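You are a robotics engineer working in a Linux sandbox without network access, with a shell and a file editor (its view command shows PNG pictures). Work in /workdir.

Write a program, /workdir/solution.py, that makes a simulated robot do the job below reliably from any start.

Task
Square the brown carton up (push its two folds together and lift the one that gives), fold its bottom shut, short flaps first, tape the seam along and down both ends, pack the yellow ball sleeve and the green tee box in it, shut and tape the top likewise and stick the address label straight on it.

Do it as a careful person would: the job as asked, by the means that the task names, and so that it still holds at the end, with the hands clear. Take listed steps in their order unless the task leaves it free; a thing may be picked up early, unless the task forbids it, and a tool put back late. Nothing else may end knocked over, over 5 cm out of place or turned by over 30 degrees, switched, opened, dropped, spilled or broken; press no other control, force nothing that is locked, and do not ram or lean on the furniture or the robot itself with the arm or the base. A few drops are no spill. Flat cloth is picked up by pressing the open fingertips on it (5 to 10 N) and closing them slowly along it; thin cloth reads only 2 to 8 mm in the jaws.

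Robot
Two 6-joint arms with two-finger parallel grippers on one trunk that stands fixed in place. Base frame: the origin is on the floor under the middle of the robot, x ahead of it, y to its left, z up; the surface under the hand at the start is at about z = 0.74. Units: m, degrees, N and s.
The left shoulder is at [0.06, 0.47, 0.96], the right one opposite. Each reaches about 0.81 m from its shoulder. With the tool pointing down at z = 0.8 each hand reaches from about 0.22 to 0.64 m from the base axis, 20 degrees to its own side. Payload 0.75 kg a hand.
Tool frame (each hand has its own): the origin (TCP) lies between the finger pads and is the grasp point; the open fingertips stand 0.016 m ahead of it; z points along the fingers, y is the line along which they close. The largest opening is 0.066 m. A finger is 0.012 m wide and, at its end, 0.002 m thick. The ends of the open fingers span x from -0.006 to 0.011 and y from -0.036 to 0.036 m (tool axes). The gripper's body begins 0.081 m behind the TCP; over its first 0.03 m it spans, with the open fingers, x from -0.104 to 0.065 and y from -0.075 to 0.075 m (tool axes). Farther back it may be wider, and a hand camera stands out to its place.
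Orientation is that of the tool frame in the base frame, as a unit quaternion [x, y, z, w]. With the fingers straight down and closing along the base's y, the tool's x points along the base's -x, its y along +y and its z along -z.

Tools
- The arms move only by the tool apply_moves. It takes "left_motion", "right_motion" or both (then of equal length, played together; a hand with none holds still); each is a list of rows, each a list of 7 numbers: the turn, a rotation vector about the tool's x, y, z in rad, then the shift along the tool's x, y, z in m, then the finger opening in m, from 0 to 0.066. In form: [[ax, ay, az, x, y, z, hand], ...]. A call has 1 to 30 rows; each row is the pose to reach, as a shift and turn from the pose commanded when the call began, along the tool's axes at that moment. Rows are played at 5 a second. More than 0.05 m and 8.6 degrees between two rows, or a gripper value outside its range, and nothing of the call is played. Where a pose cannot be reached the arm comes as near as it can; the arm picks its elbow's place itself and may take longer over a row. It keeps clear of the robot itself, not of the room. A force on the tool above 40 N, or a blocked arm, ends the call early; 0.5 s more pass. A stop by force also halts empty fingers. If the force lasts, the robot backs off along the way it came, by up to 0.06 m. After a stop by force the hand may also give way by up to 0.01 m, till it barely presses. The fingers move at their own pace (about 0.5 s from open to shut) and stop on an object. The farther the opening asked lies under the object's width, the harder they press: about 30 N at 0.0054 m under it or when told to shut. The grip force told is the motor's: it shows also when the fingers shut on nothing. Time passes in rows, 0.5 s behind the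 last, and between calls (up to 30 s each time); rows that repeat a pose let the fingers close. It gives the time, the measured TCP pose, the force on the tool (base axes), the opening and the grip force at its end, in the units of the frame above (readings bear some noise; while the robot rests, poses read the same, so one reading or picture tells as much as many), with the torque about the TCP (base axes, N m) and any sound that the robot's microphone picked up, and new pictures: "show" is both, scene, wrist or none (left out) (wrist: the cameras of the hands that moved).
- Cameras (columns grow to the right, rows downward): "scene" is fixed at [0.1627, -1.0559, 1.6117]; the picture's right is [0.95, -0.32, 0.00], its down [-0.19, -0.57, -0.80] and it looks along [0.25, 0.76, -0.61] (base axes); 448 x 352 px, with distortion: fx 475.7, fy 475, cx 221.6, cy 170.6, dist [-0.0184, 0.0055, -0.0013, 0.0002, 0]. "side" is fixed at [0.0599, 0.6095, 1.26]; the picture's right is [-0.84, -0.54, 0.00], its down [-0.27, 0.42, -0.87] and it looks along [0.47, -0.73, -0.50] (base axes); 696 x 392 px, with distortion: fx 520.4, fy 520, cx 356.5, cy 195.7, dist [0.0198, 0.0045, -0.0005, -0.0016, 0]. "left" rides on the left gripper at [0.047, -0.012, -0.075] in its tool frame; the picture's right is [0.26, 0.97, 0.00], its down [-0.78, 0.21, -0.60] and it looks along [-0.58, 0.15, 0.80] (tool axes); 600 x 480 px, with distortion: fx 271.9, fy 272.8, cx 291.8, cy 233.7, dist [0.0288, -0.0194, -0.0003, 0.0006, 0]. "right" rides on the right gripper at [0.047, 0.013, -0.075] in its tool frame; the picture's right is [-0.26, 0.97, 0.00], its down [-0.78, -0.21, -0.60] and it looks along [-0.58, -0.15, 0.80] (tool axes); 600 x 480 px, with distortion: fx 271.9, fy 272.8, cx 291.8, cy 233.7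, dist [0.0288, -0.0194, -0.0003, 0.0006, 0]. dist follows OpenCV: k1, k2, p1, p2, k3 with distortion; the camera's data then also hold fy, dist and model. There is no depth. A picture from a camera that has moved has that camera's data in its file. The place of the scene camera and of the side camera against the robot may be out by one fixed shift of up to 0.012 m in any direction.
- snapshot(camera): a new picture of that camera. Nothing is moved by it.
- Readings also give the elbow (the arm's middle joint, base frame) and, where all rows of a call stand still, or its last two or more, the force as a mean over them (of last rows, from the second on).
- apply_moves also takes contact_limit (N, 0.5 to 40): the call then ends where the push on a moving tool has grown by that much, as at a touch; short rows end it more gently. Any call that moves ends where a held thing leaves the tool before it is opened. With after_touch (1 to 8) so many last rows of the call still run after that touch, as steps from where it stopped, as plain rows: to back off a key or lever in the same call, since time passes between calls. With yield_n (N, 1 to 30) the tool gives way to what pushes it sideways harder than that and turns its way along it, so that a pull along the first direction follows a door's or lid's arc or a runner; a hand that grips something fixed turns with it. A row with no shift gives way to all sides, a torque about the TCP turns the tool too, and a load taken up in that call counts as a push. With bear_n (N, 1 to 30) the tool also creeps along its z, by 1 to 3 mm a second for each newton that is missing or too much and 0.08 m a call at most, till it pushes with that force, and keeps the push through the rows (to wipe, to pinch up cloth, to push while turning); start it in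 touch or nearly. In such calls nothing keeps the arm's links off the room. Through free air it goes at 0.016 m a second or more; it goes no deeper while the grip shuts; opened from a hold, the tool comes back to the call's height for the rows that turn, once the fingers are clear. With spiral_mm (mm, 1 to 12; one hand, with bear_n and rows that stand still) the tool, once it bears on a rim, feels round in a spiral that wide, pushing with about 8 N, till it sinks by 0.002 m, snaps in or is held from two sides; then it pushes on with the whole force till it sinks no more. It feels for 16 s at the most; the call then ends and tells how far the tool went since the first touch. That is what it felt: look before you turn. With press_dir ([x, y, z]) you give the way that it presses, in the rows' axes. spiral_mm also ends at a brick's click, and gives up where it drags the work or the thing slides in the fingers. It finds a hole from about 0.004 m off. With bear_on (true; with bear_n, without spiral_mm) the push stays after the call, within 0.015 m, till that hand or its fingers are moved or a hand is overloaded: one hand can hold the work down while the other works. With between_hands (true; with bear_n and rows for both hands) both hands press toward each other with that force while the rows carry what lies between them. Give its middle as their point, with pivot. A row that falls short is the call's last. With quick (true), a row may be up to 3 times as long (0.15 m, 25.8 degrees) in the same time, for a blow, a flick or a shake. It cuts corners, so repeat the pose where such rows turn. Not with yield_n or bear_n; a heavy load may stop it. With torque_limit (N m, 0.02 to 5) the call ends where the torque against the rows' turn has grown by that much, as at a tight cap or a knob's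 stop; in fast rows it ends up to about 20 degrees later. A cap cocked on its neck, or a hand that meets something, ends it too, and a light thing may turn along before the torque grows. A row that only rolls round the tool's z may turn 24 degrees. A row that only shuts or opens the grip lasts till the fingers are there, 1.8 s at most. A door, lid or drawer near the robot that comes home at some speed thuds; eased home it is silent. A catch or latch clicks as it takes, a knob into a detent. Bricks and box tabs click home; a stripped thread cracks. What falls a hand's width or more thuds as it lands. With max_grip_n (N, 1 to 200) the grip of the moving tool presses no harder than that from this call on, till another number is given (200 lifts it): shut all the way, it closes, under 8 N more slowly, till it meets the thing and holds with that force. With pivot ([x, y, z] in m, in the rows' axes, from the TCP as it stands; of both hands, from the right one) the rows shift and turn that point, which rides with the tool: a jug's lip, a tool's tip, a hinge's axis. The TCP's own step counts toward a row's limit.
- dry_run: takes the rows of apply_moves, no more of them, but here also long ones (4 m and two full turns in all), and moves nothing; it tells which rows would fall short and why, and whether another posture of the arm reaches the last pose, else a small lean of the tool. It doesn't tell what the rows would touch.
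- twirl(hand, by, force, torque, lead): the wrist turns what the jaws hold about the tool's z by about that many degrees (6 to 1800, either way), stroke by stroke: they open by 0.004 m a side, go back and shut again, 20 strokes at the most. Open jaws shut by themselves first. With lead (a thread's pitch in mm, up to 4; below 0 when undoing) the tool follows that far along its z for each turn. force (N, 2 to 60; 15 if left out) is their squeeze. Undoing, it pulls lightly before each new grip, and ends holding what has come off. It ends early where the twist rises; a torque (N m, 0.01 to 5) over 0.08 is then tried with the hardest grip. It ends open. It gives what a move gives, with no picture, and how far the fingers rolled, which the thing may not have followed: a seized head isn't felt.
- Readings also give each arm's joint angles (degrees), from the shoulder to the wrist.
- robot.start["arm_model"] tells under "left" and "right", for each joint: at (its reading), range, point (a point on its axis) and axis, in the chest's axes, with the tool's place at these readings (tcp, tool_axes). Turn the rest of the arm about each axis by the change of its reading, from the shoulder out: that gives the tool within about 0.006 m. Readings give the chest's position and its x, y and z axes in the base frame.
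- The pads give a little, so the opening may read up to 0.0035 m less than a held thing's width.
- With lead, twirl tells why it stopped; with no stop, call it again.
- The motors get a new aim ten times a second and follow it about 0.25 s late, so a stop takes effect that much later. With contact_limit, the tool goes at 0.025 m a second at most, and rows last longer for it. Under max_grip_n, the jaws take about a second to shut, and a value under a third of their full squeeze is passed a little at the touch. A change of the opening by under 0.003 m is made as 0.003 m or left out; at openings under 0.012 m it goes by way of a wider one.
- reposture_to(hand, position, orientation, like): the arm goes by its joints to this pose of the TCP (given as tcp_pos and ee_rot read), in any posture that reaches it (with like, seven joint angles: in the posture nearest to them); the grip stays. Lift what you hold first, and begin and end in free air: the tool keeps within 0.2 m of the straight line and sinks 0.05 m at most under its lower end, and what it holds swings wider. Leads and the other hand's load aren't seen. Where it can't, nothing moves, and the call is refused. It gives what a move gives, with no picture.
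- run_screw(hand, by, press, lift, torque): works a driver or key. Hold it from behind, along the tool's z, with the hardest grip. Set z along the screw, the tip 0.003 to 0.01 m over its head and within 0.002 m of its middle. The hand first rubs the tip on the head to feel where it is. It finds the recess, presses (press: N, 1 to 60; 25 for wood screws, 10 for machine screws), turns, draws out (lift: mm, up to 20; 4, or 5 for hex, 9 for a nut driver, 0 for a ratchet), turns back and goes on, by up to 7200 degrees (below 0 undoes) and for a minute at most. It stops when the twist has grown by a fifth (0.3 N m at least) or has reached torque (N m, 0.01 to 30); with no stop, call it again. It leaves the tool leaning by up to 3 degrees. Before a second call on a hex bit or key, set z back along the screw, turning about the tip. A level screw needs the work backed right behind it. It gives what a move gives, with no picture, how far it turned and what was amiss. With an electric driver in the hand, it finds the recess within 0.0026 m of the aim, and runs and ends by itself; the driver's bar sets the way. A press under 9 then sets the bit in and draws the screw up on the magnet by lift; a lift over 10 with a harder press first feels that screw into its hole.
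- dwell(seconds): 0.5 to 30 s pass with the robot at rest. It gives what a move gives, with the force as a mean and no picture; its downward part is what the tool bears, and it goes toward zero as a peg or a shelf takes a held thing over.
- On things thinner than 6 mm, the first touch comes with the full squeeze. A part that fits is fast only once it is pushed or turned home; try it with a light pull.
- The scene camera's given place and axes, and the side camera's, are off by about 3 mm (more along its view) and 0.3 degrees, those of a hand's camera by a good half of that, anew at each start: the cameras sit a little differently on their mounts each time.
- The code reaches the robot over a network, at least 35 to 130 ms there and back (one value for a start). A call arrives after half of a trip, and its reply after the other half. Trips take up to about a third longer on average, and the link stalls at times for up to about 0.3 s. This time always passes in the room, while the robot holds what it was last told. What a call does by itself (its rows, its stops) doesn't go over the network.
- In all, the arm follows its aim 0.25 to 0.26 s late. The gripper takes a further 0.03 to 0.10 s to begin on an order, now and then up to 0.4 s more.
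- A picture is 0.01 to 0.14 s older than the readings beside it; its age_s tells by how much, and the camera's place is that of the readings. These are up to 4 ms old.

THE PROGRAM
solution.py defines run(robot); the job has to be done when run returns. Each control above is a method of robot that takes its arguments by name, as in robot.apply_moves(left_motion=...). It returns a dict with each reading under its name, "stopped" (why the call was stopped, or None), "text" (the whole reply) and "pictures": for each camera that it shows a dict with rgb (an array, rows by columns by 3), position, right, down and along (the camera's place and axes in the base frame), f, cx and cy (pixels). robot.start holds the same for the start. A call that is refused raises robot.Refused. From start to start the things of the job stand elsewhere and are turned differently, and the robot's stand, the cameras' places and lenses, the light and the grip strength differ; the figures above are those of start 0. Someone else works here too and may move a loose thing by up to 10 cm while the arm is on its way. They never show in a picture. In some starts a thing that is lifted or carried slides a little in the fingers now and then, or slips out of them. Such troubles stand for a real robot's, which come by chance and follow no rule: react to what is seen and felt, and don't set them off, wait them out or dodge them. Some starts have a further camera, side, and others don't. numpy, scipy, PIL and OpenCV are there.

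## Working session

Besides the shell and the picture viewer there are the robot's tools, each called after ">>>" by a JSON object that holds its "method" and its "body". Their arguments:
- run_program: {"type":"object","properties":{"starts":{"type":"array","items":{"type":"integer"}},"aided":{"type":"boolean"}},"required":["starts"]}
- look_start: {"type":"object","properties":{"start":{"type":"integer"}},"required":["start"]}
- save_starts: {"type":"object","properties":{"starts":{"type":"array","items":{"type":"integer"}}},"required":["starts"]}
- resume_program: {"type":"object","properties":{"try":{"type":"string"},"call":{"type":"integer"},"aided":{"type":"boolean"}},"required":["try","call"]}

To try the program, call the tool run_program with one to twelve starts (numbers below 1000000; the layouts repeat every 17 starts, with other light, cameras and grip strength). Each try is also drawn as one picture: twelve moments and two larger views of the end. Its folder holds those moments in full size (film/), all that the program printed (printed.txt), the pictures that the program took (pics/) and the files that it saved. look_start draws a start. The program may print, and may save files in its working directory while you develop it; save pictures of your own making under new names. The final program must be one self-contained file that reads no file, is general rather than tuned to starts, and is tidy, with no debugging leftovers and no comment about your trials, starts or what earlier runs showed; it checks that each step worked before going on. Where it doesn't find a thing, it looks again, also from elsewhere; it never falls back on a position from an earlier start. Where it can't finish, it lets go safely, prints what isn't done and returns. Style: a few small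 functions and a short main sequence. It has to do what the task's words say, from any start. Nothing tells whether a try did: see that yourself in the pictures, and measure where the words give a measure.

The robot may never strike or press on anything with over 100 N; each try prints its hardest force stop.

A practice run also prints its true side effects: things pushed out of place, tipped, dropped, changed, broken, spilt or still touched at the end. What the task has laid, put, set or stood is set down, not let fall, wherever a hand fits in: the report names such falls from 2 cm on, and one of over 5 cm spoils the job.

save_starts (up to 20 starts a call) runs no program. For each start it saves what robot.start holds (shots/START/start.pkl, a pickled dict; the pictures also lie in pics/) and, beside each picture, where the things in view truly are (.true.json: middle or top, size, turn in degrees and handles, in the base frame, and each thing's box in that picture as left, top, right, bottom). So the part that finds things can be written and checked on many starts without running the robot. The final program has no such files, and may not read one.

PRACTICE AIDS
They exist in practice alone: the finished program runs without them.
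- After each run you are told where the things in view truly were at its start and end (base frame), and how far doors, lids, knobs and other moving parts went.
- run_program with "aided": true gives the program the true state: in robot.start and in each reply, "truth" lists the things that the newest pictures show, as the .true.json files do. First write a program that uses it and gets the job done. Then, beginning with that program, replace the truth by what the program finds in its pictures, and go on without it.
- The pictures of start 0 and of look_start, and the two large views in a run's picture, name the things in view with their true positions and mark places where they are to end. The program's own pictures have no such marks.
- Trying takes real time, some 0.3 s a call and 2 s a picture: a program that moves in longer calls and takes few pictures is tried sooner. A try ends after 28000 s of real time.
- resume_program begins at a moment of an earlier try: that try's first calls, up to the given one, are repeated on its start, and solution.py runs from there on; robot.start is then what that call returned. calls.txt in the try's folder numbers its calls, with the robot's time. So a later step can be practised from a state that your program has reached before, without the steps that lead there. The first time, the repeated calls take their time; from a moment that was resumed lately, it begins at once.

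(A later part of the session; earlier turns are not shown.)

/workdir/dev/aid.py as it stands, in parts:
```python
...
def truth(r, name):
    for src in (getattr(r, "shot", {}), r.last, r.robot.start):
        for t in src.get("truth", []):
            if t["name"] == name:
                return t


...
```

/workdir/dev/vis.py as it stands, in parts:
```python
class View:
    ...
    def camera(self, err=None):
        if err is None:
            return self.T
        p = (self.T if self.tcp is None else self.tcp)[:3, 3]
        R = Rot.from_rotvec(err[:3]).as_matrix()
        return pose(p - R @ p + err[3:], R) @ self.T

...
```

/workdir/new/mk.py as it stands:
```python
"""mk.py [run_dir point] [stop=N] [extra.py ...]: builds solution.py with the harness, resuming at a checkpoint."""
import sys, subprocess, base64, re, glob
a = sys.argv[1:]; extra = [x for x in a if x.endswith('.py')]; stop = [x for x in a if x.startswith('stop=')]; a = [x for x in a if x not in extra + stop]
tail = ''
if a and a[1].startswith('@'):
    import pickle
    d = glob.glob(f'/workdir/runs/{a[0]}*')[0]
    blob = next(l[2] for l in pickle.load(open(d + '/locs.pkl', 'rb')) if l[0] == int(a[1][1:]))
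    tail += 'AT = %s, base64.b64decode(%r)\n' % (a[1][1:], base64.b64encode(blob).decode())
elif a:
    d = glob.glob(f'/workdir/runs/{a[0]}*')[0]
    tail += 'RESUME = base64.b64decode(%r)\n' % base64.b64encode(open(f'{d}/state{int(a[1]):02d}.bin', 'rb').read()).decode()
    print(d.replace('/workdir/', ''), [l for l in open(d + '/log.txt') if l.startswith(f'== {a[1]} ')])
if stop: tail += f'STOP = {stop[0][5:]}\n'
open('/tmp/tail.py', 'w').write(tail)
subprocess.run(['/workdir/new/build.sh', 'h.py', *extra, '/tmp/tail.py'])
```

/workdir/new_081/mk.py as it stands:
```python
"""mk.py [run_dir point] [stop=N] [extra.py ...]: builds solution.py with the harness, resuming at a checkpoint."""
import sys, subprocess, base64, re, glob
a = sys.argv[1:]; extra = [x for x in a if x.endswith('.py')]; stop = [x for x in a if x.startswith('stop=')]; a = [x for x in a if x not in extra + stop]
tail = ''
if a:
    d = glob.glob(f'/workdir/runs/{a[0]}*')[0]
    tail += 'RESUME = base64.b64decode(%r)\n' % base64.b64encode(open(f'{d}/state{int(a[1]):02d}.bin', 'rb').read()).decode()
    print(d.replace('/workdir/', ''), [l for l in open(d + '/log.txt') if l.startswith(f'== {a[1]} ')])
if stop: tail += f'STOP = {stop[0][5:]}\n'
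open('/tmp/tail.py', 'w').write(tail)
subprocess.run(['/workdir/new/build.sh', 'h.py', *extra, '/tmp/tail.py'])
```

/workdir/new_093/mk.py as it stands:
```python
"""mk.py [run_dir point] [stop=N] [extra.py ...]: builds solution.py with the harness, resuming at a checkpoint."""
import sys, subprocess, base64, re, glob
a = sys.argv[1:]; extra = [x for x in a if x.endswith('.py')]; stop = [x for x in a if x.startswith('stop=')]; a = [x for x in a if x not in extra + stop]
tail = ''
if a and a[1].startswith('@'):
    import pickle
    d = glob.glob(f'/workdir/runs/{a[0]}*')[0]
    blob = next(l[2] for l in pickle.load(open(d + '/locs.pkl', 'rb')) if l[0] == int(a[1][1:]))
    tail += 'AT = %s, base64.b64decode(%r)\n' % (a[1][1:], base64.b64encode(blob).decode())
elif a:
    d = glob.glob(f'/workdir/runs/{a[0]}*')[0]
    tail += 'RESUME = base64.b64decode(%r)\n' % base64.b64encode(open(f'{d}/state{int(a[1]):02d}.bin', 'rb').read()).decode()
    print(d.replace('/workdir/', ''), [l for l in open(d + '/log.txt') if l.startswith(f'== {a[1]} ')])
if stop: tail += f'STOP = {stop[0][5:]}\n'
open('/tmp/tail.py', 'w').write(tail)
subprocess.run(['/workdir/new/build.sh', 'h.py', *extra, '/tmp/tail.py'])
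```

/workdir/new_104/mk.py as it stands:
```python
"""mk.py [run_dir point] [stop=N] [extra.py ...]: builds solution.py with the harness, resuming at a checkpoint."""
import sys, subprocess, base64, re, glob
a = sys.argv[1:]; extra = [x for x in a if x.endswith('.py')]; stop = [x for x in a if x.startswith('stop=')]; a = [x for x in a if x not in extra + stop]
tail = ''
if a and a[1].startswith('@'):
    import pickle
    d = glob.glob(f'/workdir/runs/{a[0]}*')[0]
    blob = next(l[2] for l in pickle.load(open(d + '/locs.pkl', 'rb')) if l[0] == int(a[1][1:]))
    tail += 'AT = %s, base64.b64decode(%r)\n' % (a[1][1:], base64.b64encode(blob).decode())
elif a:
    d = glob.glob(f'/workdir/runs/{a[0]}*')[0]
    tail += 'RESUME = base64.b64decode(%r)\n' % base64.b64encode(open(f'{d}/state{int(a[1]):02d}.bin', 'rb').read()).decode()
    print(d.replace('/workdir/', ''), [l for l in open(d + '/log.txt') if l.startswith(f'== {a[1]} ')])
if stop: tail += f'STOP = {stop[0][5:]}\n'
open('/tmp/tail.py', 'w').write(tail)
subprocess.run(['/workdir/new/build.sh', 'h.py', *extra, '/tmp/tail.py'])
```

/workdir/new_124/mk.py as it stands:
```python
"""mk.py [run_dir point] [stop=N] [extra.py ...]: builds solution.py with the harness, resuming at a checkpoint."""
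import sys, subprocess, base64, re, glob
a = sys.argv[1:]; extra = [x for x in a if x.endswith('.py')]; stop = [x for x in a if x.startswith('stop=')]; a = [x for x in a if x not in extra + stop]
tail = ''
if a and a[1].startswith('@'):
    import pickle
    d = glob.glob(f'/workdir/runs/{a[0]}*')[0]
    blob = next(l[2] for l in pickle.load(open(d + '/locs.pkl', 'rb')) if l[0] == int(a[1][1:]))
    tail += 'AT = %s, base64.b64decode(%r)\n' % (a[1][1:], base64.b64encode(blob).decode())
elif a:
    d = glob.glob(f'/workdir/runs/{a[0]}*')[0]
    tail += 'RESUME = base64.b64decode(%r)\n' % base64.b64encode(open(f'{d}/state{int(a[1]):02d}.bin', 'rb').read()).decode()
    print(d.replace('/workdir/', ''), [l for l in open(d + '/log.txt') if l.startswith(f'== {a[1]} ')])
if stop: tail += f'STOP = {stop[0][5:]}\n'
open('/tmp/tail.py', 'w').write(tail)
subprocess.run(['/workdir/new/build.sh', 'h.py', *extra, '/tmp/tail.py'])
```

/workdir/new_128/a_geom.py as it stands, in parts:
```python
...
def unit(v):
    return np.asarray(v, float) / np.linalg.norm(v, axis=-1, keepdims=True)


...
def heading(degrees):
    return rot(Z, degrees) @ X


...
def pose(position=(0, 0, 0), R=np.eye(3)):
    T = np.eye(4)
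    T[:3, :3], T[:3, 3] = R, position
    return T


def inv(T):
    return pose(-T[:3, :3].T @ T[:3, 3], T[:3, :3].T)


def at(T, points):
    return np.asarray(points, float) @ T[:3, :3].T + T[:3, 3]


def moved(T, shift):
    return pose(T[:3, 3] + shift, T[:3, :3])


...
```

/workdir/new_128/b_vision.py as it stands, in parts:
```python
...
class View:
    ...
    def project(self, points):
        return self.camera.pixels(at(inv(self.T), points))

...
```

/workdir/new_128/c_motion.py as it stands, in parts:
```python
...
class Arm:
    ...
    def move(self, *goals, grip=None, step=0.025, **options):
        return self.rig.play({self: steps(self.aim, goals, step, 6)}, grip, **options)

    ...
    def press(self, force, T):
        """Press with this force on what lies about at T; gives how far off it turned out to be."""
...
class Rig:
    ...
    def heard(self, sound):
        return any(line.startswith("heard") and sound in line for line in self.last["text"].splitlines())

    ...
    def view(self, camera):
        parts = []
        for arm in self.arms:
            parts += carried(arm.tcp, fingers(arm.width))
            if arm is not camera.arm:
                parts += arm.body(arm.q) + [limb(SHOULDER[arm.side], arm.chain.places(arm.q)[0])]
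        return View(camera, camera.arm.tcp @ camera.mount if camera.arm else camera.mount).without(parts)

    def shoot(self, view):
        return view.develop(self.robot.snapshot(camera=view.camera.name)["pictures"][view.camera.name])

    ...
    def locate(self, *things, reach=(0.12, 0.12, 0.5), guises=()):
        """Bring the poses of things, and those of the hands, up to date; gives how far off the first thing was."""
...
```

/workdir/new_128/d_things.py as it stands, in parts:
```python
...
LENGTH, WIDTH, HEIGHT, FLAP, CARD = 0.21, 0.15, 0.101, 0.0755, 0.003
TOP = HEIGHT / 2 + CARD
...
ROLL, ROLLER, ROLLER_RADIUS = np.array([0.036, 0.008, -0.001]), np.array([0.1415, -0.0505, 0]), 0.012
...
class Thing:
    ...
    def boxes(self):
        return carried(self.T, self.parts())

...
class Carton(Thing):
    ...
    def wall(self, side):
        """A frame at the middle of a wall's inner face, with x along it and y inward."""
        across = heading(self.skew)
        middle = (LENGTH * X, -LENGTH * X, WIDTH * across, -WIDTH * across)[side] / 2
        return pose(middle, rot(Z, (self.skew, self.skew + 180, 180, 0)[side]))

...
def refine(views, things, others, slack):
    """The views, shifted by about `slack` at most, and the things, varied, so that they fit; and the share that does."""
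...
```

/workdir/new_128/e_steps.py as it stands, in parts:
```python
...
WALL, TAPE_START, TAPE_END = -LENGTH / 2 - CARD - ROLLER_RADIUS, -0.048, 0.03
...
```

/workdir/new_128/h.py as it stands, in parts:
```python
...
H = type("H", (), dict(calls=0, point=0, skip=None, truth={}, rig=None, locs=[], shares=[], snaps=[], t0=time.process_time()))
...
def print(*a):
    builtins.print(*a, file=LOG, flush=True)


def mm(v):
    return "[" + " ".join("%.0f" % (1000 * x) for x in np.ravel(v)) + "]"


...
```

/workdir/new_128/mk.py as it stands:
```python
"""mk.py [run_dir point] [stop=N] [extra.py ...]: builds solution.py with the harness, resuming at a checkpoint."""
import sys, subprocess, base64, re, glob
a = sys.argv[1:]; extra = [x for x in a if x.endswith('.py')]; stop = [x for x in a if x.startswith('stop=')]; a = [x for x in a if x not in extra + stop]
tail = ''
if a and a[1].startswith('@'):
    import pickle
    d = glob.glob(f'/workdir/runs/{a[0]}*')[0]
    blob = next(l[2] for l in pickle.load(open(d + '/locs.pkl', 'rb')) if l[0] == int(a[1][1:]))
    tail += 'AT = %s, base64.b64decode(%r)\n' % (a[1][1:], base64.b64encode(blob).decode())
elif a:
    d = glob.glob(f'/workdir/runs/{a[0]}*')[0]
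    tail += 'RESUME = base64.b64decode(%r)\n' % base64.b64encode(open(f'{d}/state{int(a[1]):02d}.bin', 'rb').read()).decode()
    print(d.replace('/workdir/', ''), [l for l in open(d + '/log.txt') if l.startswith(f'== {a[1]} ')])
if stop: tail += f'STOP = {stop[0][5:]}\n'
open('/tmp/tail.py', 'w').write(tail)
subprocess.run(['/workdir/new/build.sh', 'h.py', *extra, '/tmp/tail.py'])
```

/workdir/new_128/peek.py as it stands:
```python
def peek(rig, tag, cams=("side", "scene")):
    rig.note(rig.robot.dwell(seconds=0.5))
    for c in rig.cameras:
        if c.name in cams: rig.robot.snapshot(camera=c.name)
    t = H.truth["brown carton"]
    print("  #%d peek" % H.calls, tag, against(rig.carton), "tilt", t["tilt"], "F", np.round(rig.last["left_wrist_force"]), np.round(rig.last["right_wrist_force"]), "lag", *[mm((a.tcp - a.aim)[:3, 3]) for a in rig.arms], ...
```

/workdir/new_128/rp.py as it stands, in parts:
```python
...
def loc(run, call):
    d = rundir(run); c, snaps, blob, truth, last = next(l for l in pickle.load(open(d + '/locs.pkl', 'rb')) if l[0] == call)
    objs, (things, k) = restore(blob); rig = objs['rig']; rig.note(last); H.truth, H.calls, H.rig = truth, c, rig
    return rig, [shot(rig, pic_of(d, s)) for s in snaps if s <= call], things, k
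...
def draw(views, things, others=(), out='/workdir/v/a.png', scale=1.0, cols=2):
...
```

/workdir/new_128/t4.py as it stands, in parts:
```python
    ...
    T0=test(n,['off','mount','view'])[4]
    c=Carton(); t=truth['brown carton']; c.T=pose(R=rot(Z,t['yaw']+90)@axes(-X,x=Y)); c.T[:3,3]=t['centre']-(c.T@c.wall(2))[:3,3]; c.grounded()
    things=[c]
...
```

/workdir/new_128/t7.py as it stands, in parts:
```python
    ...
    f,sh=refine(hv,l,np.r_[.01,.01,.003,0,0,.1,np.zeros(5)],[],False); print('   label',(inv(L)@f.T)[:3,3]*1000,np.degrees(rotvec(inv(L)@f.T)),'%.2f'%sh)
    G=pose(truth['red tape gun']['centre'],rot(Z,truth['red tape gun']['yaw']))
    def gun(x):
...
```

```bash
cd /workdir/new; sed -n '120,200p' h.py; sed -n '/^class Gun/,/^def /p' d_things.py | head -40; grep -n "ROLLER\|TIPPED" *.py | grep -v "^e_steps.py:6\|^x" | head; sed -n '/^def swivelled/,/^def /p' d_things.py; cat x1.py
```

```text
        return out

    def _l(rig, *things, **k):
        H.shares, H.snaps, H.used, before, blob = [], [], "", [a.chain.base[:3, 3] for a in rig.arms], dump(rig, (things, k))
        try:
            d = _locate(rig, *things, **k)
        except Failed:
            print("  #%d LOST %s %s" % (H.calls, where(), things[0].name), H.shares, H.used, against(things[0])); raise
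        finally:
            H.locs.append((H.calls, list(H.snaps), blob, dict(H.truth), {a: b for a, b in rig.last.items() if a not in ("pictures", "truth")})); pickle.dump(H.locs, open("locs.pkl", "wb"))
        c = things[0]
        print("  #%d see %s %s" % (H.calls, where(), c.name), *H.shares, H.used + "d=%.0f" % (d * 1000), *[mm(a.chain.base[:3, 3] - b) for a, b in zip(rig.arms, before)],
              "%s %.0f" % (mm(c.T[:2, 3]), bearing(c.T[:3, 0])), "sk %.0f %s" % (c.skew, str(c.upper.round().astype(int)) * bool(np.abs(c.upper).max() > 3 and c.upper.min() < 90)) if c.name == "carton" else "", *[against(t) for t in things])
        return d

    def _c(arm, *a, **k):
        H.chosen = _choose(arm, *a, **k)
        if H.chosen[0] > 1.7 and sys._getframe(1).f_code.co_name == "begin" and sys._getframe(3).f_code.co_name != "watch": why(arm, *a, **k)
        return H.chosen

    def _b(arm, *a, **k):
        if H.skip is not None: return
        try: return _begin(arm, *a, **k)
        finally:
            c = H.chosen
            if sys._getframe(1).f_code.co_name != "watch" and (VERBOSE or c[0] > 1.1 + 0.7 * ("fill/pack" in where())): print("  %s %s cost %.2f" % (arm.side[0], where(), c[0]), c[1] if c[1] is None else opt(c[1]), c[2] is not None and np.degrees(c[2]).round().astype(int))

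    def _p(arm, force, T):
        off = _press(arm, force, T)
        if not MOCK: print("  #%d press %s %s" % (H.calls, arm.side[0], where()), mm(off), np.round(H.rig.last[arm.side + "_wrist_force"]))
        return off

    def _s(rig, colour, points):
        v = _shows(rig, colour, points); print("  #%d shows %s %.2f" % (H.calls, where(), v)); return v

    def _g(arm, *a):
        try: _grasp(arm, *a)
        finally:
            if not MOCK: print("  #%d grasp %s %s w=%.1f f=%.0f" % (H.calls, arm.side[0], where(("take_flap",)), arm.width * 1000, H.rig.last[arm.side + "_grip_force"]))

    _play = Rig.play
    Rig.play = lambda rig, *a, **k: None if H.skip is not None else _play(rig, *a, **k)
    globals().update(attempt=_a, refine=_r)
    Arm.choose, Arm.begin, Arm.press, Arm.grasp = _c, _b, _p, _g
    if not MOCK: Rig.locate, Rig.redder = _l, _s


def patch(rig):
    pass


RESUME, STOP, MOCK, VERBOSE, AT = None, None, False, True, None


def run(robot):
    traced(); first = 0
    if AT:
        H.objs, H.calls, H.job, H.job_point = restore(AT[1])[0], AT[0], 0, 0
        rig = H.rig = H.objs["rig"]; rig.robot = Proxy(robot); rig.note(rig.robot.dwell(seconds=0.5))
        try: job(rig)
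        except Exception: print("FAILED #%d" % H.calls, "".join(traceback.format_exc().splitlines(True)[-1 if sys.exc_info()[0] is Failed else -7:]))
        return
    if RESUME:
        H.objs, (H.skip, H.calls, first, H.point) = restore(RESUME)
        rig = H.rig = H.objs["rig"]; rig.robot = Proxy(robot)
    else:
        rig = H.rig = Rig(Proxy(robot))
    try:
        for a in rig.arms: a.taken = getattr(a, "taken", None)
        if not RESUME:
            find_things(rig)
            for t in H.truth.values(): t["call"] = H.calls
            print("edges %.3f %.3f" % (rig.near_edge, rig.left_end), "clutter", [mm(corners([b])[[0, -1]]) for b in rig.furniture[2:]], H.shares)
            for t in rig.things: print("  ", t.name, mm(t.T[:3, 3]), "%.0f" % bearing(t.T[:3, 0]), against(t)[:22])
        for H.job in range(first, len(JOB)):
            H.job_point, (what, step) = H.point, JOB[H.job]
            if not isinstance(step, partial): checkpoint(what); step(rig, rig.carton)
            else: attempt(*step.args, rig, rig.carton)
            if H.job == 0: print("places", mm(rig.bench[:2, 3]), mm(rig.packing_place[:2, 3]), mm(rig.squaring_place[:2, 3]), "%.0f" % bearing(rig.squaring_place[:3, 0]), *["%s %.0f" % (mm(t.T[:2, 3]), bearing(t.T[:3, 0])) for t in (rig.sleeve, rig.tees)])
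        print("DONE #%d t=%.0f cpu=%.0f" % (H.calls, rig.last["time"], time.process_time() - H.t0))
    except KeyboardInterrupt:
class Gun(Thing):
    """Its frame has x from the handle to the head and z up, while it lies on its plate as it should."""

    def __init__(self):
        roll = [(pose(ROLL, rot(Z, a)), np.array([0.0505, 0.0135, 0.0235])) for a in range(0, 180, 30)]
        handle, head = block([-0.1515, -0.0275, -0.014], [-0.027, -0.0075, 0.013]), block([0.06, -0.063, -0.029], [0.154, -0.044, 0.029])
        tape, plate = (pose([0.099, -0.01, 0], rot(Z, -48)), np.array([0.057, 0.017, 0.027])), block([-0.039, -0.045, -0.029], [0.08, 0.016, -0.025])
        super().__init__("tape gun", RUST, [handle, *roll], [head], [(RED, [handle])], [head, tape, plate], mass=0.45)

    def guises(self):
        return [self.placed(pose(self.T[:3, 3], rot(Z, bearing(self.T[:, 0])) @ rot(Y, -pitch) @ rot(X, roll)))
                for pitch, roll in ((0, 0), (4.3, 180), (21, -90), (7, 90), (-48, -90))]


def label_feeder():
d_things.py:16:ROLL, ROLLER, ROLLER_RADIUS = np.array([0.036, 0.008, -0.001]), np.array([0.1415, -0.0505, 0]), 0.012
e_steps.py:472:TIPPED = inv(moved(on_handle(38), [-0.006, 0, -0.002]))
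e_steps.py:566:    arm.origin, arm.in_hand = rig.gun_place, TIPPED
e_steps.py:573:    T = pose(np.array([x, 0, TOP + z]) - R @ ROLLER, R) @ inv(rig.right.in_hand)
e_steps.py:577:WALL, TAPE_START, TAPE_END = -LENGTH / 2 - CARD - ROLLER_RADIUS, -0.048, 0.03
e_steps.py:594:    if angle(arm.in_hand, TIPPED) > 16:
def swivelled(views, thing, tcp, others):
    """About the pose in which a held thing is seen, as it may have swivelled between the pads."""
    def share(T):
        return refine(views, [thing.placed(T)], others, 0.003)[2]

    poses = [tcp @ pose(R=rot(Y, a)) @ inv(tcp) @ thing.T for a in range(-30, 31, 6)]
    return thing.T if share(thing.T) > 0.8 else max(poses, key=share)


def sight(views, things, others, reach, slack=0.003, guises=()):


def job(rig):
    attempt(take_gun, rig, rig.gun, arms=[rig.right])
    put_back(rig, rig.gun)
    print("OK")
```

```bash
cd /workdir/new; cat > /tmp/t.py <<'EOF'
exec(open('/workdir/new/rp.py').read())
rig, views, things, k = loc('128_start107', 744)
rig2, views2, things2, k = loc('128_start107', 584)
ims=[]
for vs in (views, views2):
    row=[]
    for v in vs:
        if v.camera.name in ('scene','side','right'):
            p=v.project(np.array([[0.36,-0.25,0.95]]))[0].astype(int); 
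            r = 70 if v.camera.name!='right' else 220
            im=cv2.getRectSubPix(v.rgb,(2*r,2*r),(float(p[0]),float(p[1]))); row.append(cv2.resize(im,(520,520),interpolation=cv2.INTER_CUBIC))
    while len(row)<3: row.append(row[0]*0)
    ims.append(np.hstack(row))
cv2.imwrite('/workdir/v/a.png',np.vstack(ims)[...,::-1])
EOF
python3 /tmp/t.py
```

```text
(no output)
```

View /workdir/v/a.png

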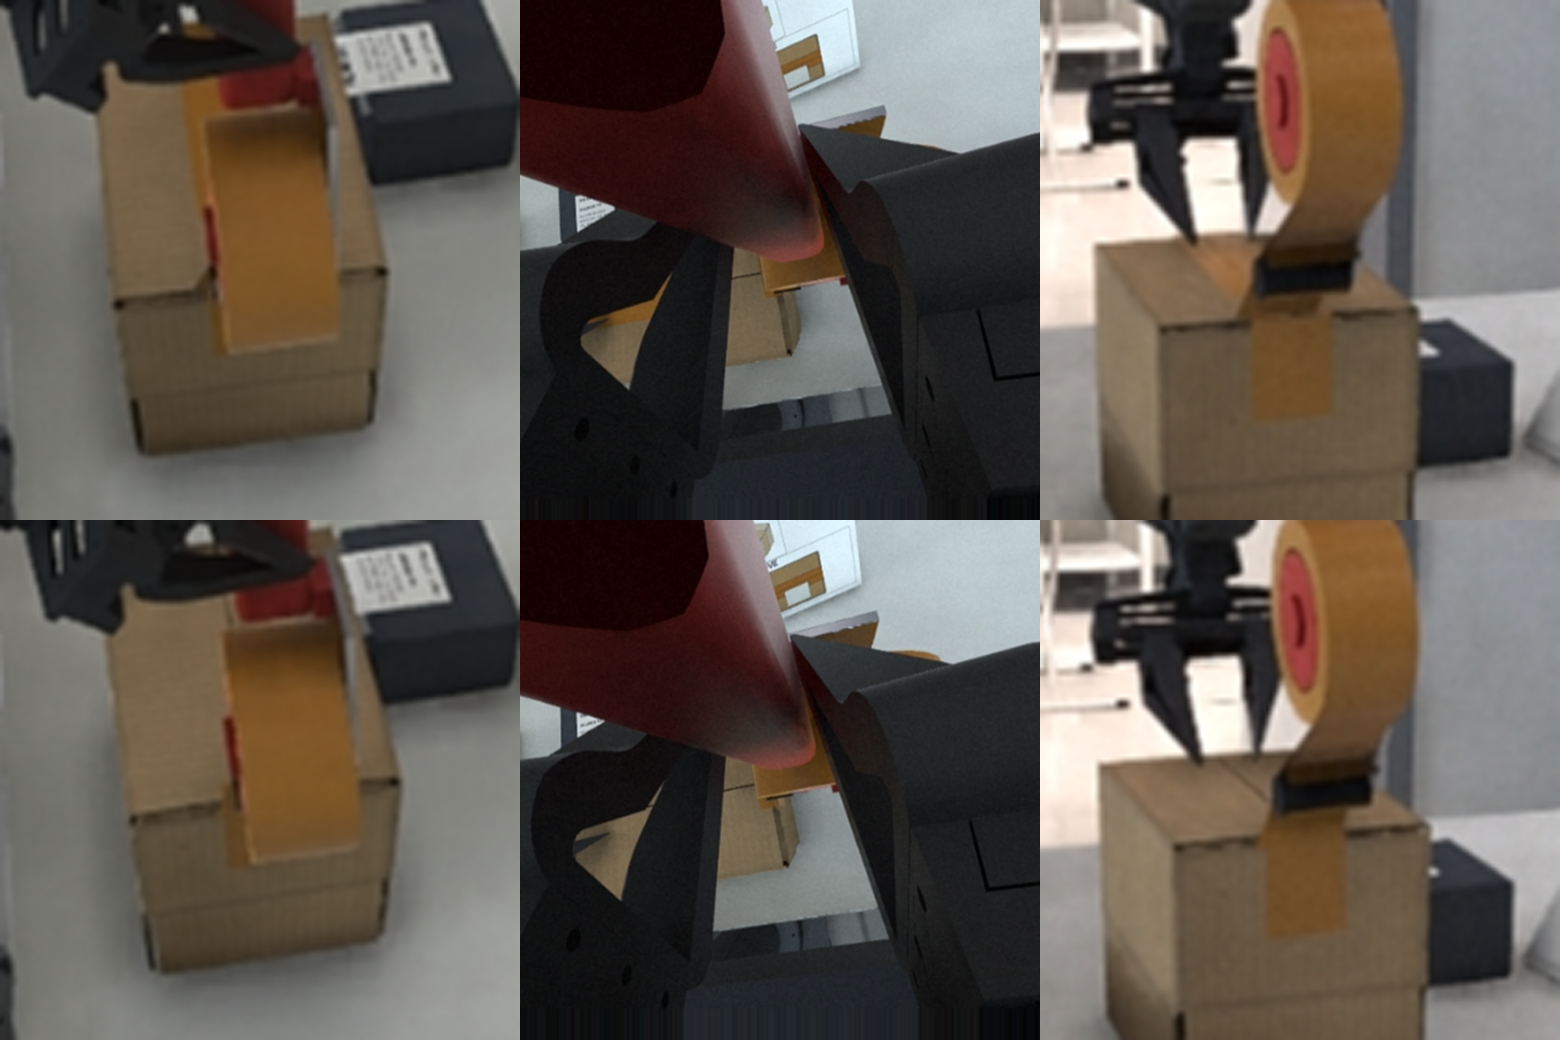

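```bash
cd /workdir/new; cat > x1.py <<'EOF'


CROPS = []
def peek(rig, tag):
    cam = next(c for c in rig.cameras if c.name == "side"); v = rig.shoot(rig.view(cam))
    g, c = H.truth["red tape gun"], rig.carton
    w = H.truth["brown carton"]
    off = min([at(c.T @ c.wall(s), [0, -CARD / 2, 0]) - w["centre"] for s in (2, 3)], key=np.linalg.norm)
    Ct = moved(c.T, -off)
    d = unit(np.array(g["centre"]) - g["handles"][0]); G = rig.right.tcp @ rig.right.in_hand
    e = G[:3, :3] @ heading(10.4); ax = np.cross(e, d)
    Gt = pose(g["centre"], Rotation.from_rotvec(ax).as_matrix() @ G[:3, :3])
    rel, est = inv(Ct) @ Gt, inv(c.T) @ G
    print("   ", tag, "#%d" % H.calls, "true", mm(at(rel, ROLLER) - [WALL, 0, TOP]), "lean %.0f %.0f" % (np.degrees(-rel[0, 0]), np.degrees(rel[1, 0])),
          "est", mm(at(est, ROLLER) - [WALL, 0, TOP]), "lean %.0f %.0f" % (np.degrees(-est[0, 0]), np.degrees(est[1, 0])), np.round(rig.last["right_wrist_force"]),
          [l for l in rig.last["text"].splitlines() if l.startswith("heard")])
    p = v.project(at(c.T, np.array([[WALL + 0.03, 0, TOP]])))[0]
    im = cv2.resize(cv2.getRectSubPix(v.rgb, (90, 90), (float(p[0]), float(p[1]))), (360, 360), interpolation=cv2.INTER_CUBIC)
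    cv2.putText(im, tag, (4, 18), 0, 0.6, (255, 0, 0), 1); CROPS.append(im)
    ims = CROPS + [im * 0] * (-len(CROPS) % 5)
    cv2.imwrite("crops.png", np.vstack([np.hstack(ims[k:k + 5]) for k in range(0, len(ims), 5)])[..., ::-1])


def job(rig):
    arm, hand, carton = rig.right, partial(rolling, rig), rig.carton
    rig.locate(carton, rig.gun)
    arm.move(hand(WALL - 0.04, 0.02), hand(WALL - 0.02, TAPE_START, 8)); peek(rig, "near")
    arm.push = 4 * carton.T[:3, 0]
    for pry in range(8, 24, 3):
        arm.move(hand(WALL, TAPE_START, 8, pry), step=0.005)
        if rig.heard("rip"):
            break
    peek(rig, "pry %d" % pry)
    arm.move(hand(WALL, TAPE_START, 8, pry + 2), hand(WALL, 0.002, 8, pry + 2), step=0.003); peek(rig, "up")
    arm.push = np.zeros(3)
    arm.move(hand(WALL - 0.003, 0.004, 8), step=0.005); peek(rig, "unpry")
    arm.move(hand(WALL, 0.026, 4), step=0.005); peek(rig, "over")
    rig.locate(carton, rig.gun)
    arm.move(hand(WALL + 0.024, 0.024), hand(WALL + 0.024, 0.016), step=0.005); peek(rig, "in")
    offset = arm.press(-9 * Z, hand(WALL + 0.024, ROLLER_RADIUS)); peek(rig, "press")
    for x in (0.036, 0.048, 0.06, 0.075, 0.09, 0.11, 0.13, 0.149):
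        arm.move(moved(hand(WALL + x, ROLLER_RADIUS), offset), step=0.008); peek(rig, "roll %g" % x)
EOF
python3 mk.py 128_start107 @735 x1.py; sed -n 728,737p ../runs/128_start107/calls.txt
```

```text
728 942.2 s apply_moves
729 949.0 s apply_moves
730 952.4 s apply_moves
731 954.4 s apply_moves
732 955.5 s dwell
733 955.7 s snapshot
734 955.8 s snapshot
735 955.9 s snapshot
736 958.6 s apply_moves
737 960.0 s apply_moves
```

>>> {"method": "resume_program", "body": {"try": "runs/128_start107", "call": 735, "aided": true}}

```text
start 107: the program ran to its end; ended at 988 s after 40 calls; force stops 0; side effects: mail carton back bottom is still touched; mail carton front bottom is still touched; mail gun is still touched; picture: runs/129_start107/film.png
truly, at the start (base frame, m): brown carton middle [0.482, -0.173, 0.742], turned -90.0 degrees; yellow ball sleeve middle [0.285, 0.143, 0.763], turned -111.0 degrees; brown carton inside top [0.437, -0.173, 0.818], turned -90.0 degrees; green tee box middle [0.378, 0.068, 0.755], turned 93.0 degrees; address label middle [0.489, 0.018, 0.815], turned -87.0 degrees; brown carton front bottom flap middle [0.393, -0.174, 0.742], turned to 0.0 degrees (shut 90.0, open 0.0); brown carton left bottom flap middle [0.397, -0.143, 0.748], turned to 0.0 degrees (shut 90.0, open 0.0); brown carton back bottom flap middle [0.394, -0.324, 0.751], turned to 0.0 degrees (shut 90.0, open 0.0); brown carton left wall middle [0.482, -0.143, 0.748], turned to 2.0 degrees (shut 90.0, open 0.0); brown carton back wall middle [0.483, -0.323, 0.751], turned to 178.0 degrees (shut 90.0, open 0.0); brown carton right bottom flap middle [0.398, -0.354, 0.744], turned to -0.0 degrees (shut 90.0, open 0.0); brown carton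 right wall middle [0.483, -0.353, 0.744], turned to 2.0 degrees (shut 90.0, open 0.0); label feeder middle [0.524, 0.019, 0.777], turned -87.0 degrees; brown carton left top flap middle [0.567, -0.142, 0.748], turned to 0.0 degrees (shut 90.0, open 0.0); brown carton front top flap middle [0.571, -0.172, 0.742], turned to 0.0 degrees (shut 90.0, open 0.0); brown carton back top flap middle [0.572, -0.322, 0.751], turned to 0.0 degrees (shut 90.0, open 0.0)
truly, at the end (base frame, m): brown carton middle [0.438, -0.135, 0.866], turned 89.0 degrees; yellow ball sleeve middle [0.49, 0.251, 0.763], turned 1.0 degrees; brown carton inside top [0.361, -0.134, 0.911], turned 89.0 degrees; green tee box middle [0.488, 0.341, 0.755], turned -179.0 degrees; address label middle [0.488, 0.019, 0.815], turned -88.0 degrees; brown carton right bottom flap middle [0.362, -0.066, 0.912], turned to 91.3 degrees (shut 90.0, open 0.0); brown carton right wall middle [0.362, -0.028, 0.866], turned to 90.2 degrees (shut 90.0, open 0.0); brown carton front bottom flap middle [0.4, -0.135, 0.917], turned to 89.8 degrees (shut 90.0, open 0.0); red tape gun middle [0.36, -0.151, 1.073], turned -179.0 degrees; brown carton back bottom flap middle [0.322, -0.135, 0.917], turned to 89.9 degrees (shut 90.0, open 0.0); brown carton back wall middle [0.284, -0.134, 0.866], turned to 89.8 degrees (shut 90.0, open 0.0); brown carton left bottom flap middle [0.36, -0.203, 0.913], turned to 89.7 degrees (shut 90.0, open 0.0); brown carton front top flap middle [0.437, -0.135, 0.778], turned to 0.4 degrees (shut 90.0, open 0.0); brown carton back top flap middle [0.285, -0.134, 0.778], turned to 1.3 degrees (shut 90.0, open 0.0); brown carton left wall middle [0.36, -0.241, 0.866], turned to 90.2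 degrees (shut 90.0, open 0.0); brown carton left top flap middle [0.36, -0.241, 0.782], turned to 1.2 degrees (shut 90.0, open 0.0)
truly, parts that move: brown carton front bottom flap turns from 90 (shut) to 0 (open) degrees: 0 at the start, -0.1 to 90.3 on the way, 89.8 at the end; brown carton left bottom flap turns from 90 (shut) to 0 (open) degrees: 0 at the start, -2.9 to 100.3 on the way, 89.7 at the end; brown carton back bottom flap turns from 90 (shut) to 0 (open) degrees: 0 at the start, -1.8 to 90.3 on the way, 89.9 at the end; brown carton left wall turns from 90 (shut) to 0 (open) degrees: 2 at the start, 2 to 135 on the way, 90.2 at the end; brown carton back wall turns from 90 (shut) to 0 (open) degrees: 178 at the start, 45 to 178 on the way, 89.8 at the end; brown carton right bottom flap turns from 90 (shut) to 0 (open) degrees: -0 at the start, -0.1 to 172 on the way, 91.3 at the end; brown carton right wall turns from 90 (shut) to 0 (open) degrees: 2 at the start, 2 to 135 on the way, 90.2 at the end; brown carton left top flap turns from 90 (shut) to 0 (open) degrees: 0 at the start, -0.5 to 12.1 on the way, 1.2 at the end
```

```bash
cd /workdir; cut -c1-260 runs/129_start107/log.txt
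```

```text
  #740 see job carton 0.83 0.89 sc le si d=6 [0 0 2] [0 0 0] [358 -138] 89 sk 91  err [-4 -2 0] -1 w90 b 90 91 90 90 err [-6 -6 -2] dir -0 -1 grip [-60 -21 -3] [ 0.63  0.   -0.78]
    near #742 true [-14 -4 -45] lean 7 -1 est [-20 -0 -46] lean 7 0 [ 1.  0. -2.] []
    pry 8 #744 true [-1 -4 -49] lean 9 -1 est [10 -2 -47] lean 4 -0 [-2. -7. -4.] ['heard: rip']
    up #746 true [9 -6 5] lean 6 -1 est [25 -3 7] lean 0 -0 [ 2. -2. -4.] ['heard: rip, rip, rip']
    unpry #748 true [3 -3 5] lean 7 -1 est [0 0 5] lean 7 -0 [-2. -3. -6.] []
    over #750 true [5 -3 24] lean 4 -0 est [2 -2 25] lean 4 -0 [ 0.  1. -5.] []
  #755 see job carton 0.68 0.08 0.08 0.07 0.46 0.69 0.68 0.55 0.61 0.71 0.1 0.08 0.83 sc ri le si d=4 [2 0 0] [1 -1 -0] [359 -135] 89 sk 90  err [-2 -1 0] 0 w90 b 90 91 90 90 err [-1 -6 -1] dir 2 5 grip [-60 -22 -5] [ 0.71 -0.06 -0.7 ]
    in #757 true [28 13 16] lean 1 5 est [27 -0 17] lean -0 -0 [ 0.  1. -1.] []
  #758 press r job [0 0 -1] [1. 1. 6.]
    press #759 true [30 12 13] lean 0 6 est [25 -5 11] lean -1 -0 [1. 1. 6.] []
    roll 0.036 #761 true [42 13 13] lean 0 6 est [36 -2 11] lean -0 0 [-1. -4.  0.] []
    roll 0.048 #763 true [53 14 13] lean 0 6 est [47 -1 11] lean -0 0 [-1. -3.  0.] []
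    roll 0.06 #765 true [66 14 13] lean 0 6 est [60 -2 11] lean -0 0 [-2. -3.  1.] []
    roll 0.075 #767 true [81 14 13] lean 0 6 est [75 -3 11] lean -0 -0 [-1. -2.  1.] []
    roll 0.09 #769 true [96 15 13] lean 0 6 est [90 -3 11] lean -0 -0 [ 0. -3.  2.] []
    roll 0.11 #771 true [114 15 13] lean 0 6 est [108 -3 12] lean -0 -0 [-1. -5.  2.] []
  #772 move/play heard: snap
    roll 0.13 #773 true [135 13 13] lean 0 6 est [129 -4 12] lean -0 -0 [-0. -4.  1.] ['heard: snap']
    roll 0.149 #775 true [154 13 13] lean 0 6 est [148 -4 12] lean -0 -0 [-1. -4.  1.] []
```

View /workdir/runs/129_start107/crops.png

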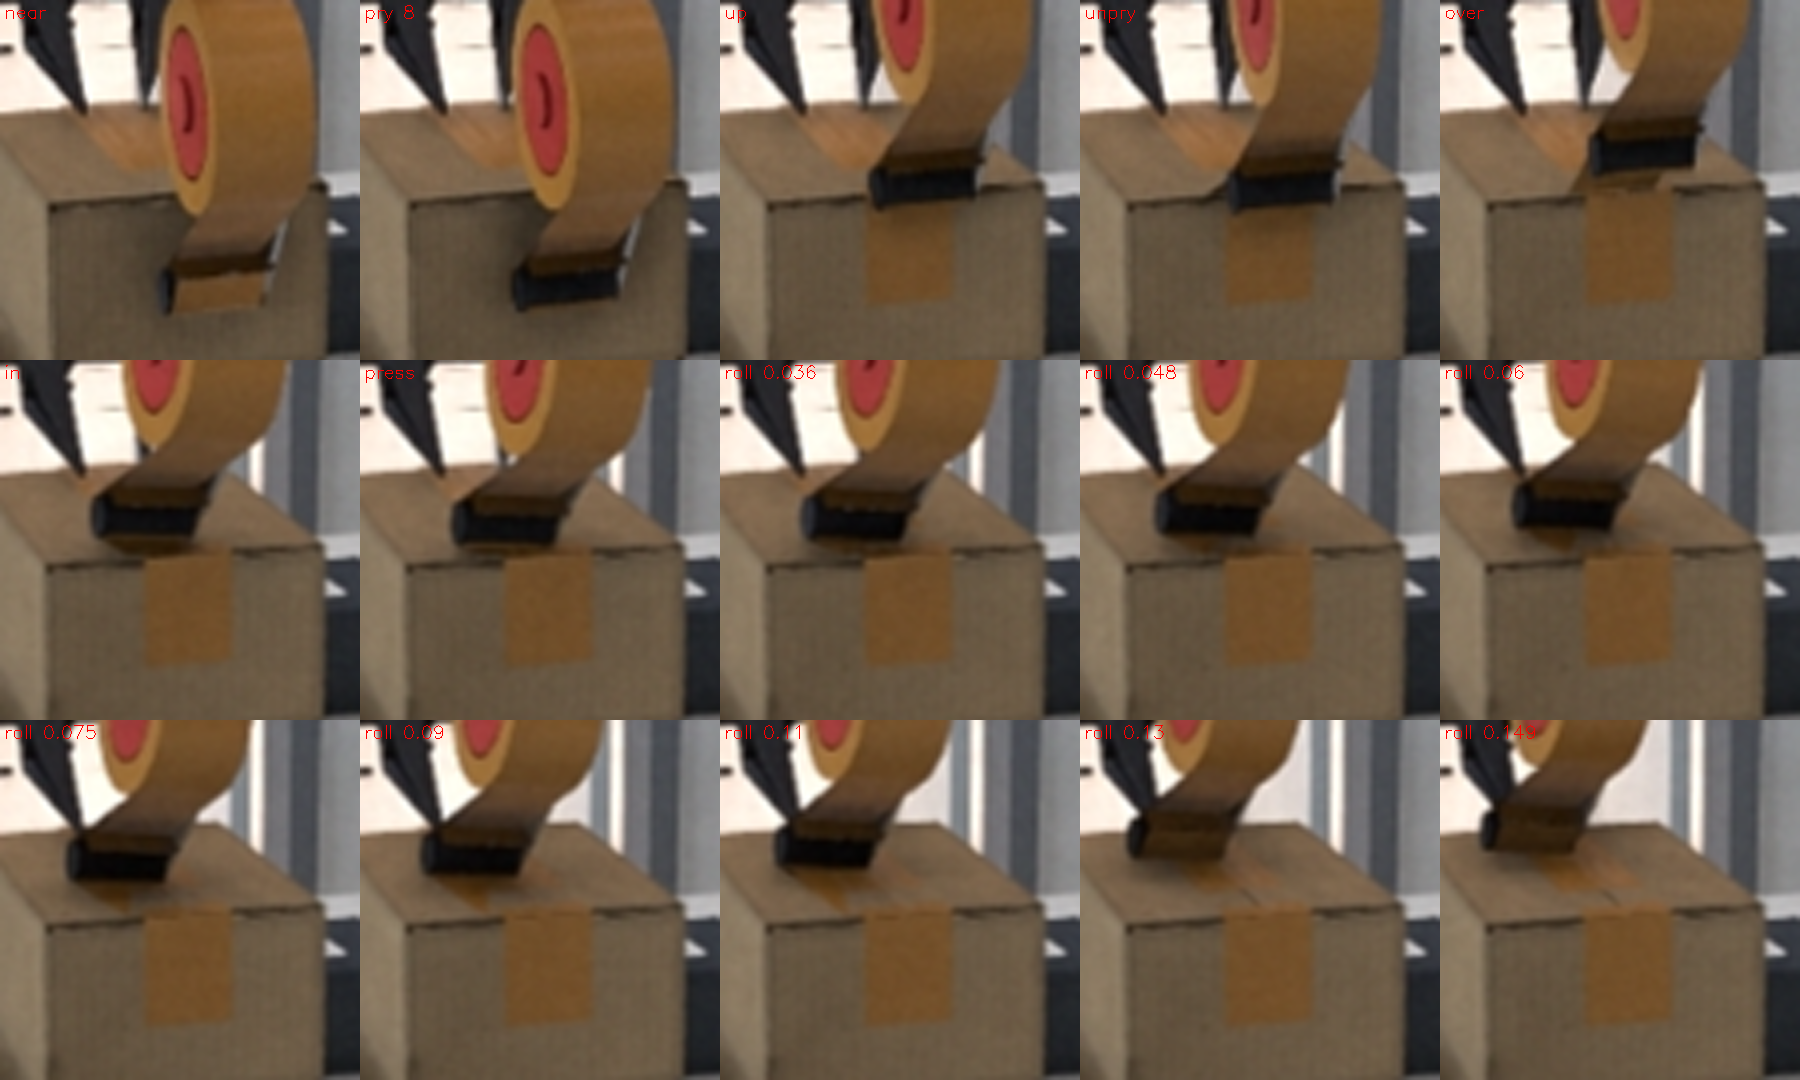

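```bash
cd /workdir/new; sed -n '/^def outline/,$p' b_vision.py; sed -n '/^def refine/,/^def survey/p' d_things.py; cat > /tmp/t.py <<'EOF'
exec(open('/workdir/new/rp.py').read())
rig, views, things, k = loc('128_start107', 744)
refine(views,[things[1]],rig.boxes(things[1]),0.003)
draw(views, things)
EOF
python3 /tmp/t.py
```

```text
def outline(view, thing, others):
    """The edge points that lie on a thing's outline in a view, with their pixels and outward directions."""
    boxes = thing.looks()
    owner, local, along = edge_points(boxes)
    points = place(boxes, owner, local)
    pixels = view.project(points)
    out = unit((view.project(place(boxes, owner, local + 0.01 * along)) - pixels + 1e-9) @ [[0, -1], [1, 0]])
    ahead, behind = (np.isfinite(view.hits(boxes, pixels + k * out)) for k in (0.4, -0.4))
    out[ahead] *= -1
    keep = (ahead != behind) & np.isinf(view.hits(boxes + carried(thing.T, thing.vague), pixels + 4 * out)) & view.sees(points, others)
    return owner[keep], local[keep], pixels[keep], out[keep]


def seek_edges(view, colour, pixels, out, reach):
    """From each pixel, the place along its direction where the colour ends, and whether there is one."""
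    offsets = np.arange(-reach - 2, reach + 3)
    lines, across = pixels[:, None] + offsets[:, None] * out[:, None], out[:, None, ::-1] * [1, -1]
    values = sum(sample(view.tint, lines + k * across) for k in (-1.5, 0, 1.5)) @ colour.contrast / 3
    free = sample(view.free, lines) > 0
    fall = (values[:, :-2] - values[:, 2:]) * (free[:, :-2] & free[:, 2:])
    before, here, after = fall[:, :-2], fall[:, 1:-1], fall[:, 2:]
    merit = (np.minimum(here, 0.2) + 0.3 * here) * np.exp(-0.5 * (offsets[2:-2] / reach) ** 2)
    best = np.arange(len(pixels)), np.argmax(merit * (here >= np.maximum(before, after)), 1)
    fine = np.clip(0.5 * (after - before)[best] / np.maximum((2 * here - before - after)[best], 1e-6), -0.5, 0.5)
    return pixels + (offsets[2:-2][best[1]] + fine)[:, None] * out, here[best] > 0.07


def fit(scene, x, spread, others, reaches=(20, 14, 10, 6, 4, 3), more=lambda views: []):
    """Find x so that scene(x), views and things, has the outlines that are seen; gives x and the share that fits."""
    for reach in reaches:
        (views, things), edges, count = scene(x), [], 0
        for (i, view), (k, thing) in product(enumerate(views), enumerate(things)):
            hiding = others + [box for other in things if other is not thing for box in other.boxes()]
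            owner, local, pixels, out = outline(view, thing, hiding)
            if len(owner):
                found, clear = seek_edges(view, thing.colour, pixels, out, reach)
                edges.append((i, k, owner[clear], local[clear], found[clear], out[clear]))
                count += len(owner)

        def misses(x):
            views, things = scene(x)
            boxes = [thing.looks() for thing in things]
            return np.concatenate([more(views)] + [((views[i].project(place(boxes[k], owner, local)) - found) * out).sum(1)
                                                   for i, k, owner, local, found, out in edges])

        for _ in range(2):
            x = solve(misses, x, spread, max(1.5, reach / 3))
    return x, (np.abs(misses(x)) < 2.5).sum() / max(count, 30)
def refine(views, things, others, slack):
    """The views, shifted by about `slack` at most, and the things, varied, so that they fit; and the share that does."""
    def scene(x):
        changes, shifts = np.split(x, [len(SLIDING) * len(things)])
        return ([view.posed(moved(view.T, shift)) for view, shift in zip(views, shifts.reshape(-1, 3))],
                [thing.varied(change) for thing, change in zip(things, np.split(changes, len(things)))])

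    spread = np.concatenate([thing.spread if thing.floor else HELD for thing in things] + [np.full(3 * len(views), slack)])
    x, share = fit(scene, np.zeros(len(spread)), spread, others)
    return *scene(x), share


def swivelled(views, thing, tcp, others):
    """About the pose in which a held thing is seen, as it may have swivelled between the pads."""
    def share(T):
        return refine(views, [thing.placed(T)], others, 0.003)[2]

    poses = [tcp @ pose(R=rot(Y, a)) @ inv(tcp) @ thing.T for a in range(-30, 31, 6)]
    return thing.T if share(thing.T) > 0.8 else max(poses, key=share)


def sight(views, things, others, reach, slack=0.003, guises=()):
    """Fit the things to the views; gives the shifted views. If need be, the first thing is searched for within `reach`,
    also in other guises."""
    shifted, seen, share = refine(views, things, others, slack)
    for guess in [things[0], *guises, things[0], things[0]]:
        if share > (0.92 if guises else 0.8):
            break
        change = search([view.without(others if reach[0] > 0.2 else []) for view in views], guess.patches(), guess.T[:3, 3], reach)
        second = refine(views, [guess.placed(change @ guess.T), *things[1:]], others, slack)
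        if guises and gap(second[1][0].boxes(), others) < -0.012:
            continue
        if second[2] > share + (0.05 if guess is things[0] else 0.1):
            shifted, seen, share = second
        elif min(share, second[2]) > 0.7 and not guises:
            break
    if share < (0.65 if guises else 0.55):
        raise Failed(f"the {things[0].name} is not to be seen")
    for thing, better in zip(things, seen):
        thing.become(better)
    return shifted


# ---------------------------------------------------------------- looking round

SURVEY = {"left": [[0, 4, 77, 20, 105, 7], [10, 12, 112, 86, 57, 0], [60, -16, 146, 36, -27, 126], [70, 15, 69, -20, 62, 86],
                   [56, 48, 37, -30, 56, -64], [70, 31, 48, -25, 76, -122], [58, 12, 84, -21, 68, -93],
                   [20, 28, 100, -86, -57, -143], [50, 18, 128, 55, -48, -149], [39, 9, 132, -73, -43, 129],
                   [70, 21, 104, 83, -37, 52]],
          "right": [[-9, -13, 98, -13, 77, -114], [-11, 2, 95, 37, 72, -60], [68, -35, 139, -57, 59, -25],
                    [90, 16, 87, -64, 95, -88], [53, 46, 42, -51, 88, -56], [71, 20, 72, -34, 69, -149],
                    [48, -12, 109, -22, 63, -133], [66, 10, 132, 87, -63, 129], [9, 0, 141, -91, -58, 92],
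                    [55, -14, 147, 86, -23, -140], [35, 13, 101, 42, 29, 153]]}
MID_TABLE = np.array([0.55, -0.1, TABLE])
UNSEEN = [block([0.2, -1, 0.7], [1, 1, 0.83]), block([0.62, -0.6, 0.7], [1, 0.3, 1.02])]


def grid(xs, ys, z=TABLE):
    return np.array([[x, y, z] for x in xs for y in ys])


def survey(rig):
```

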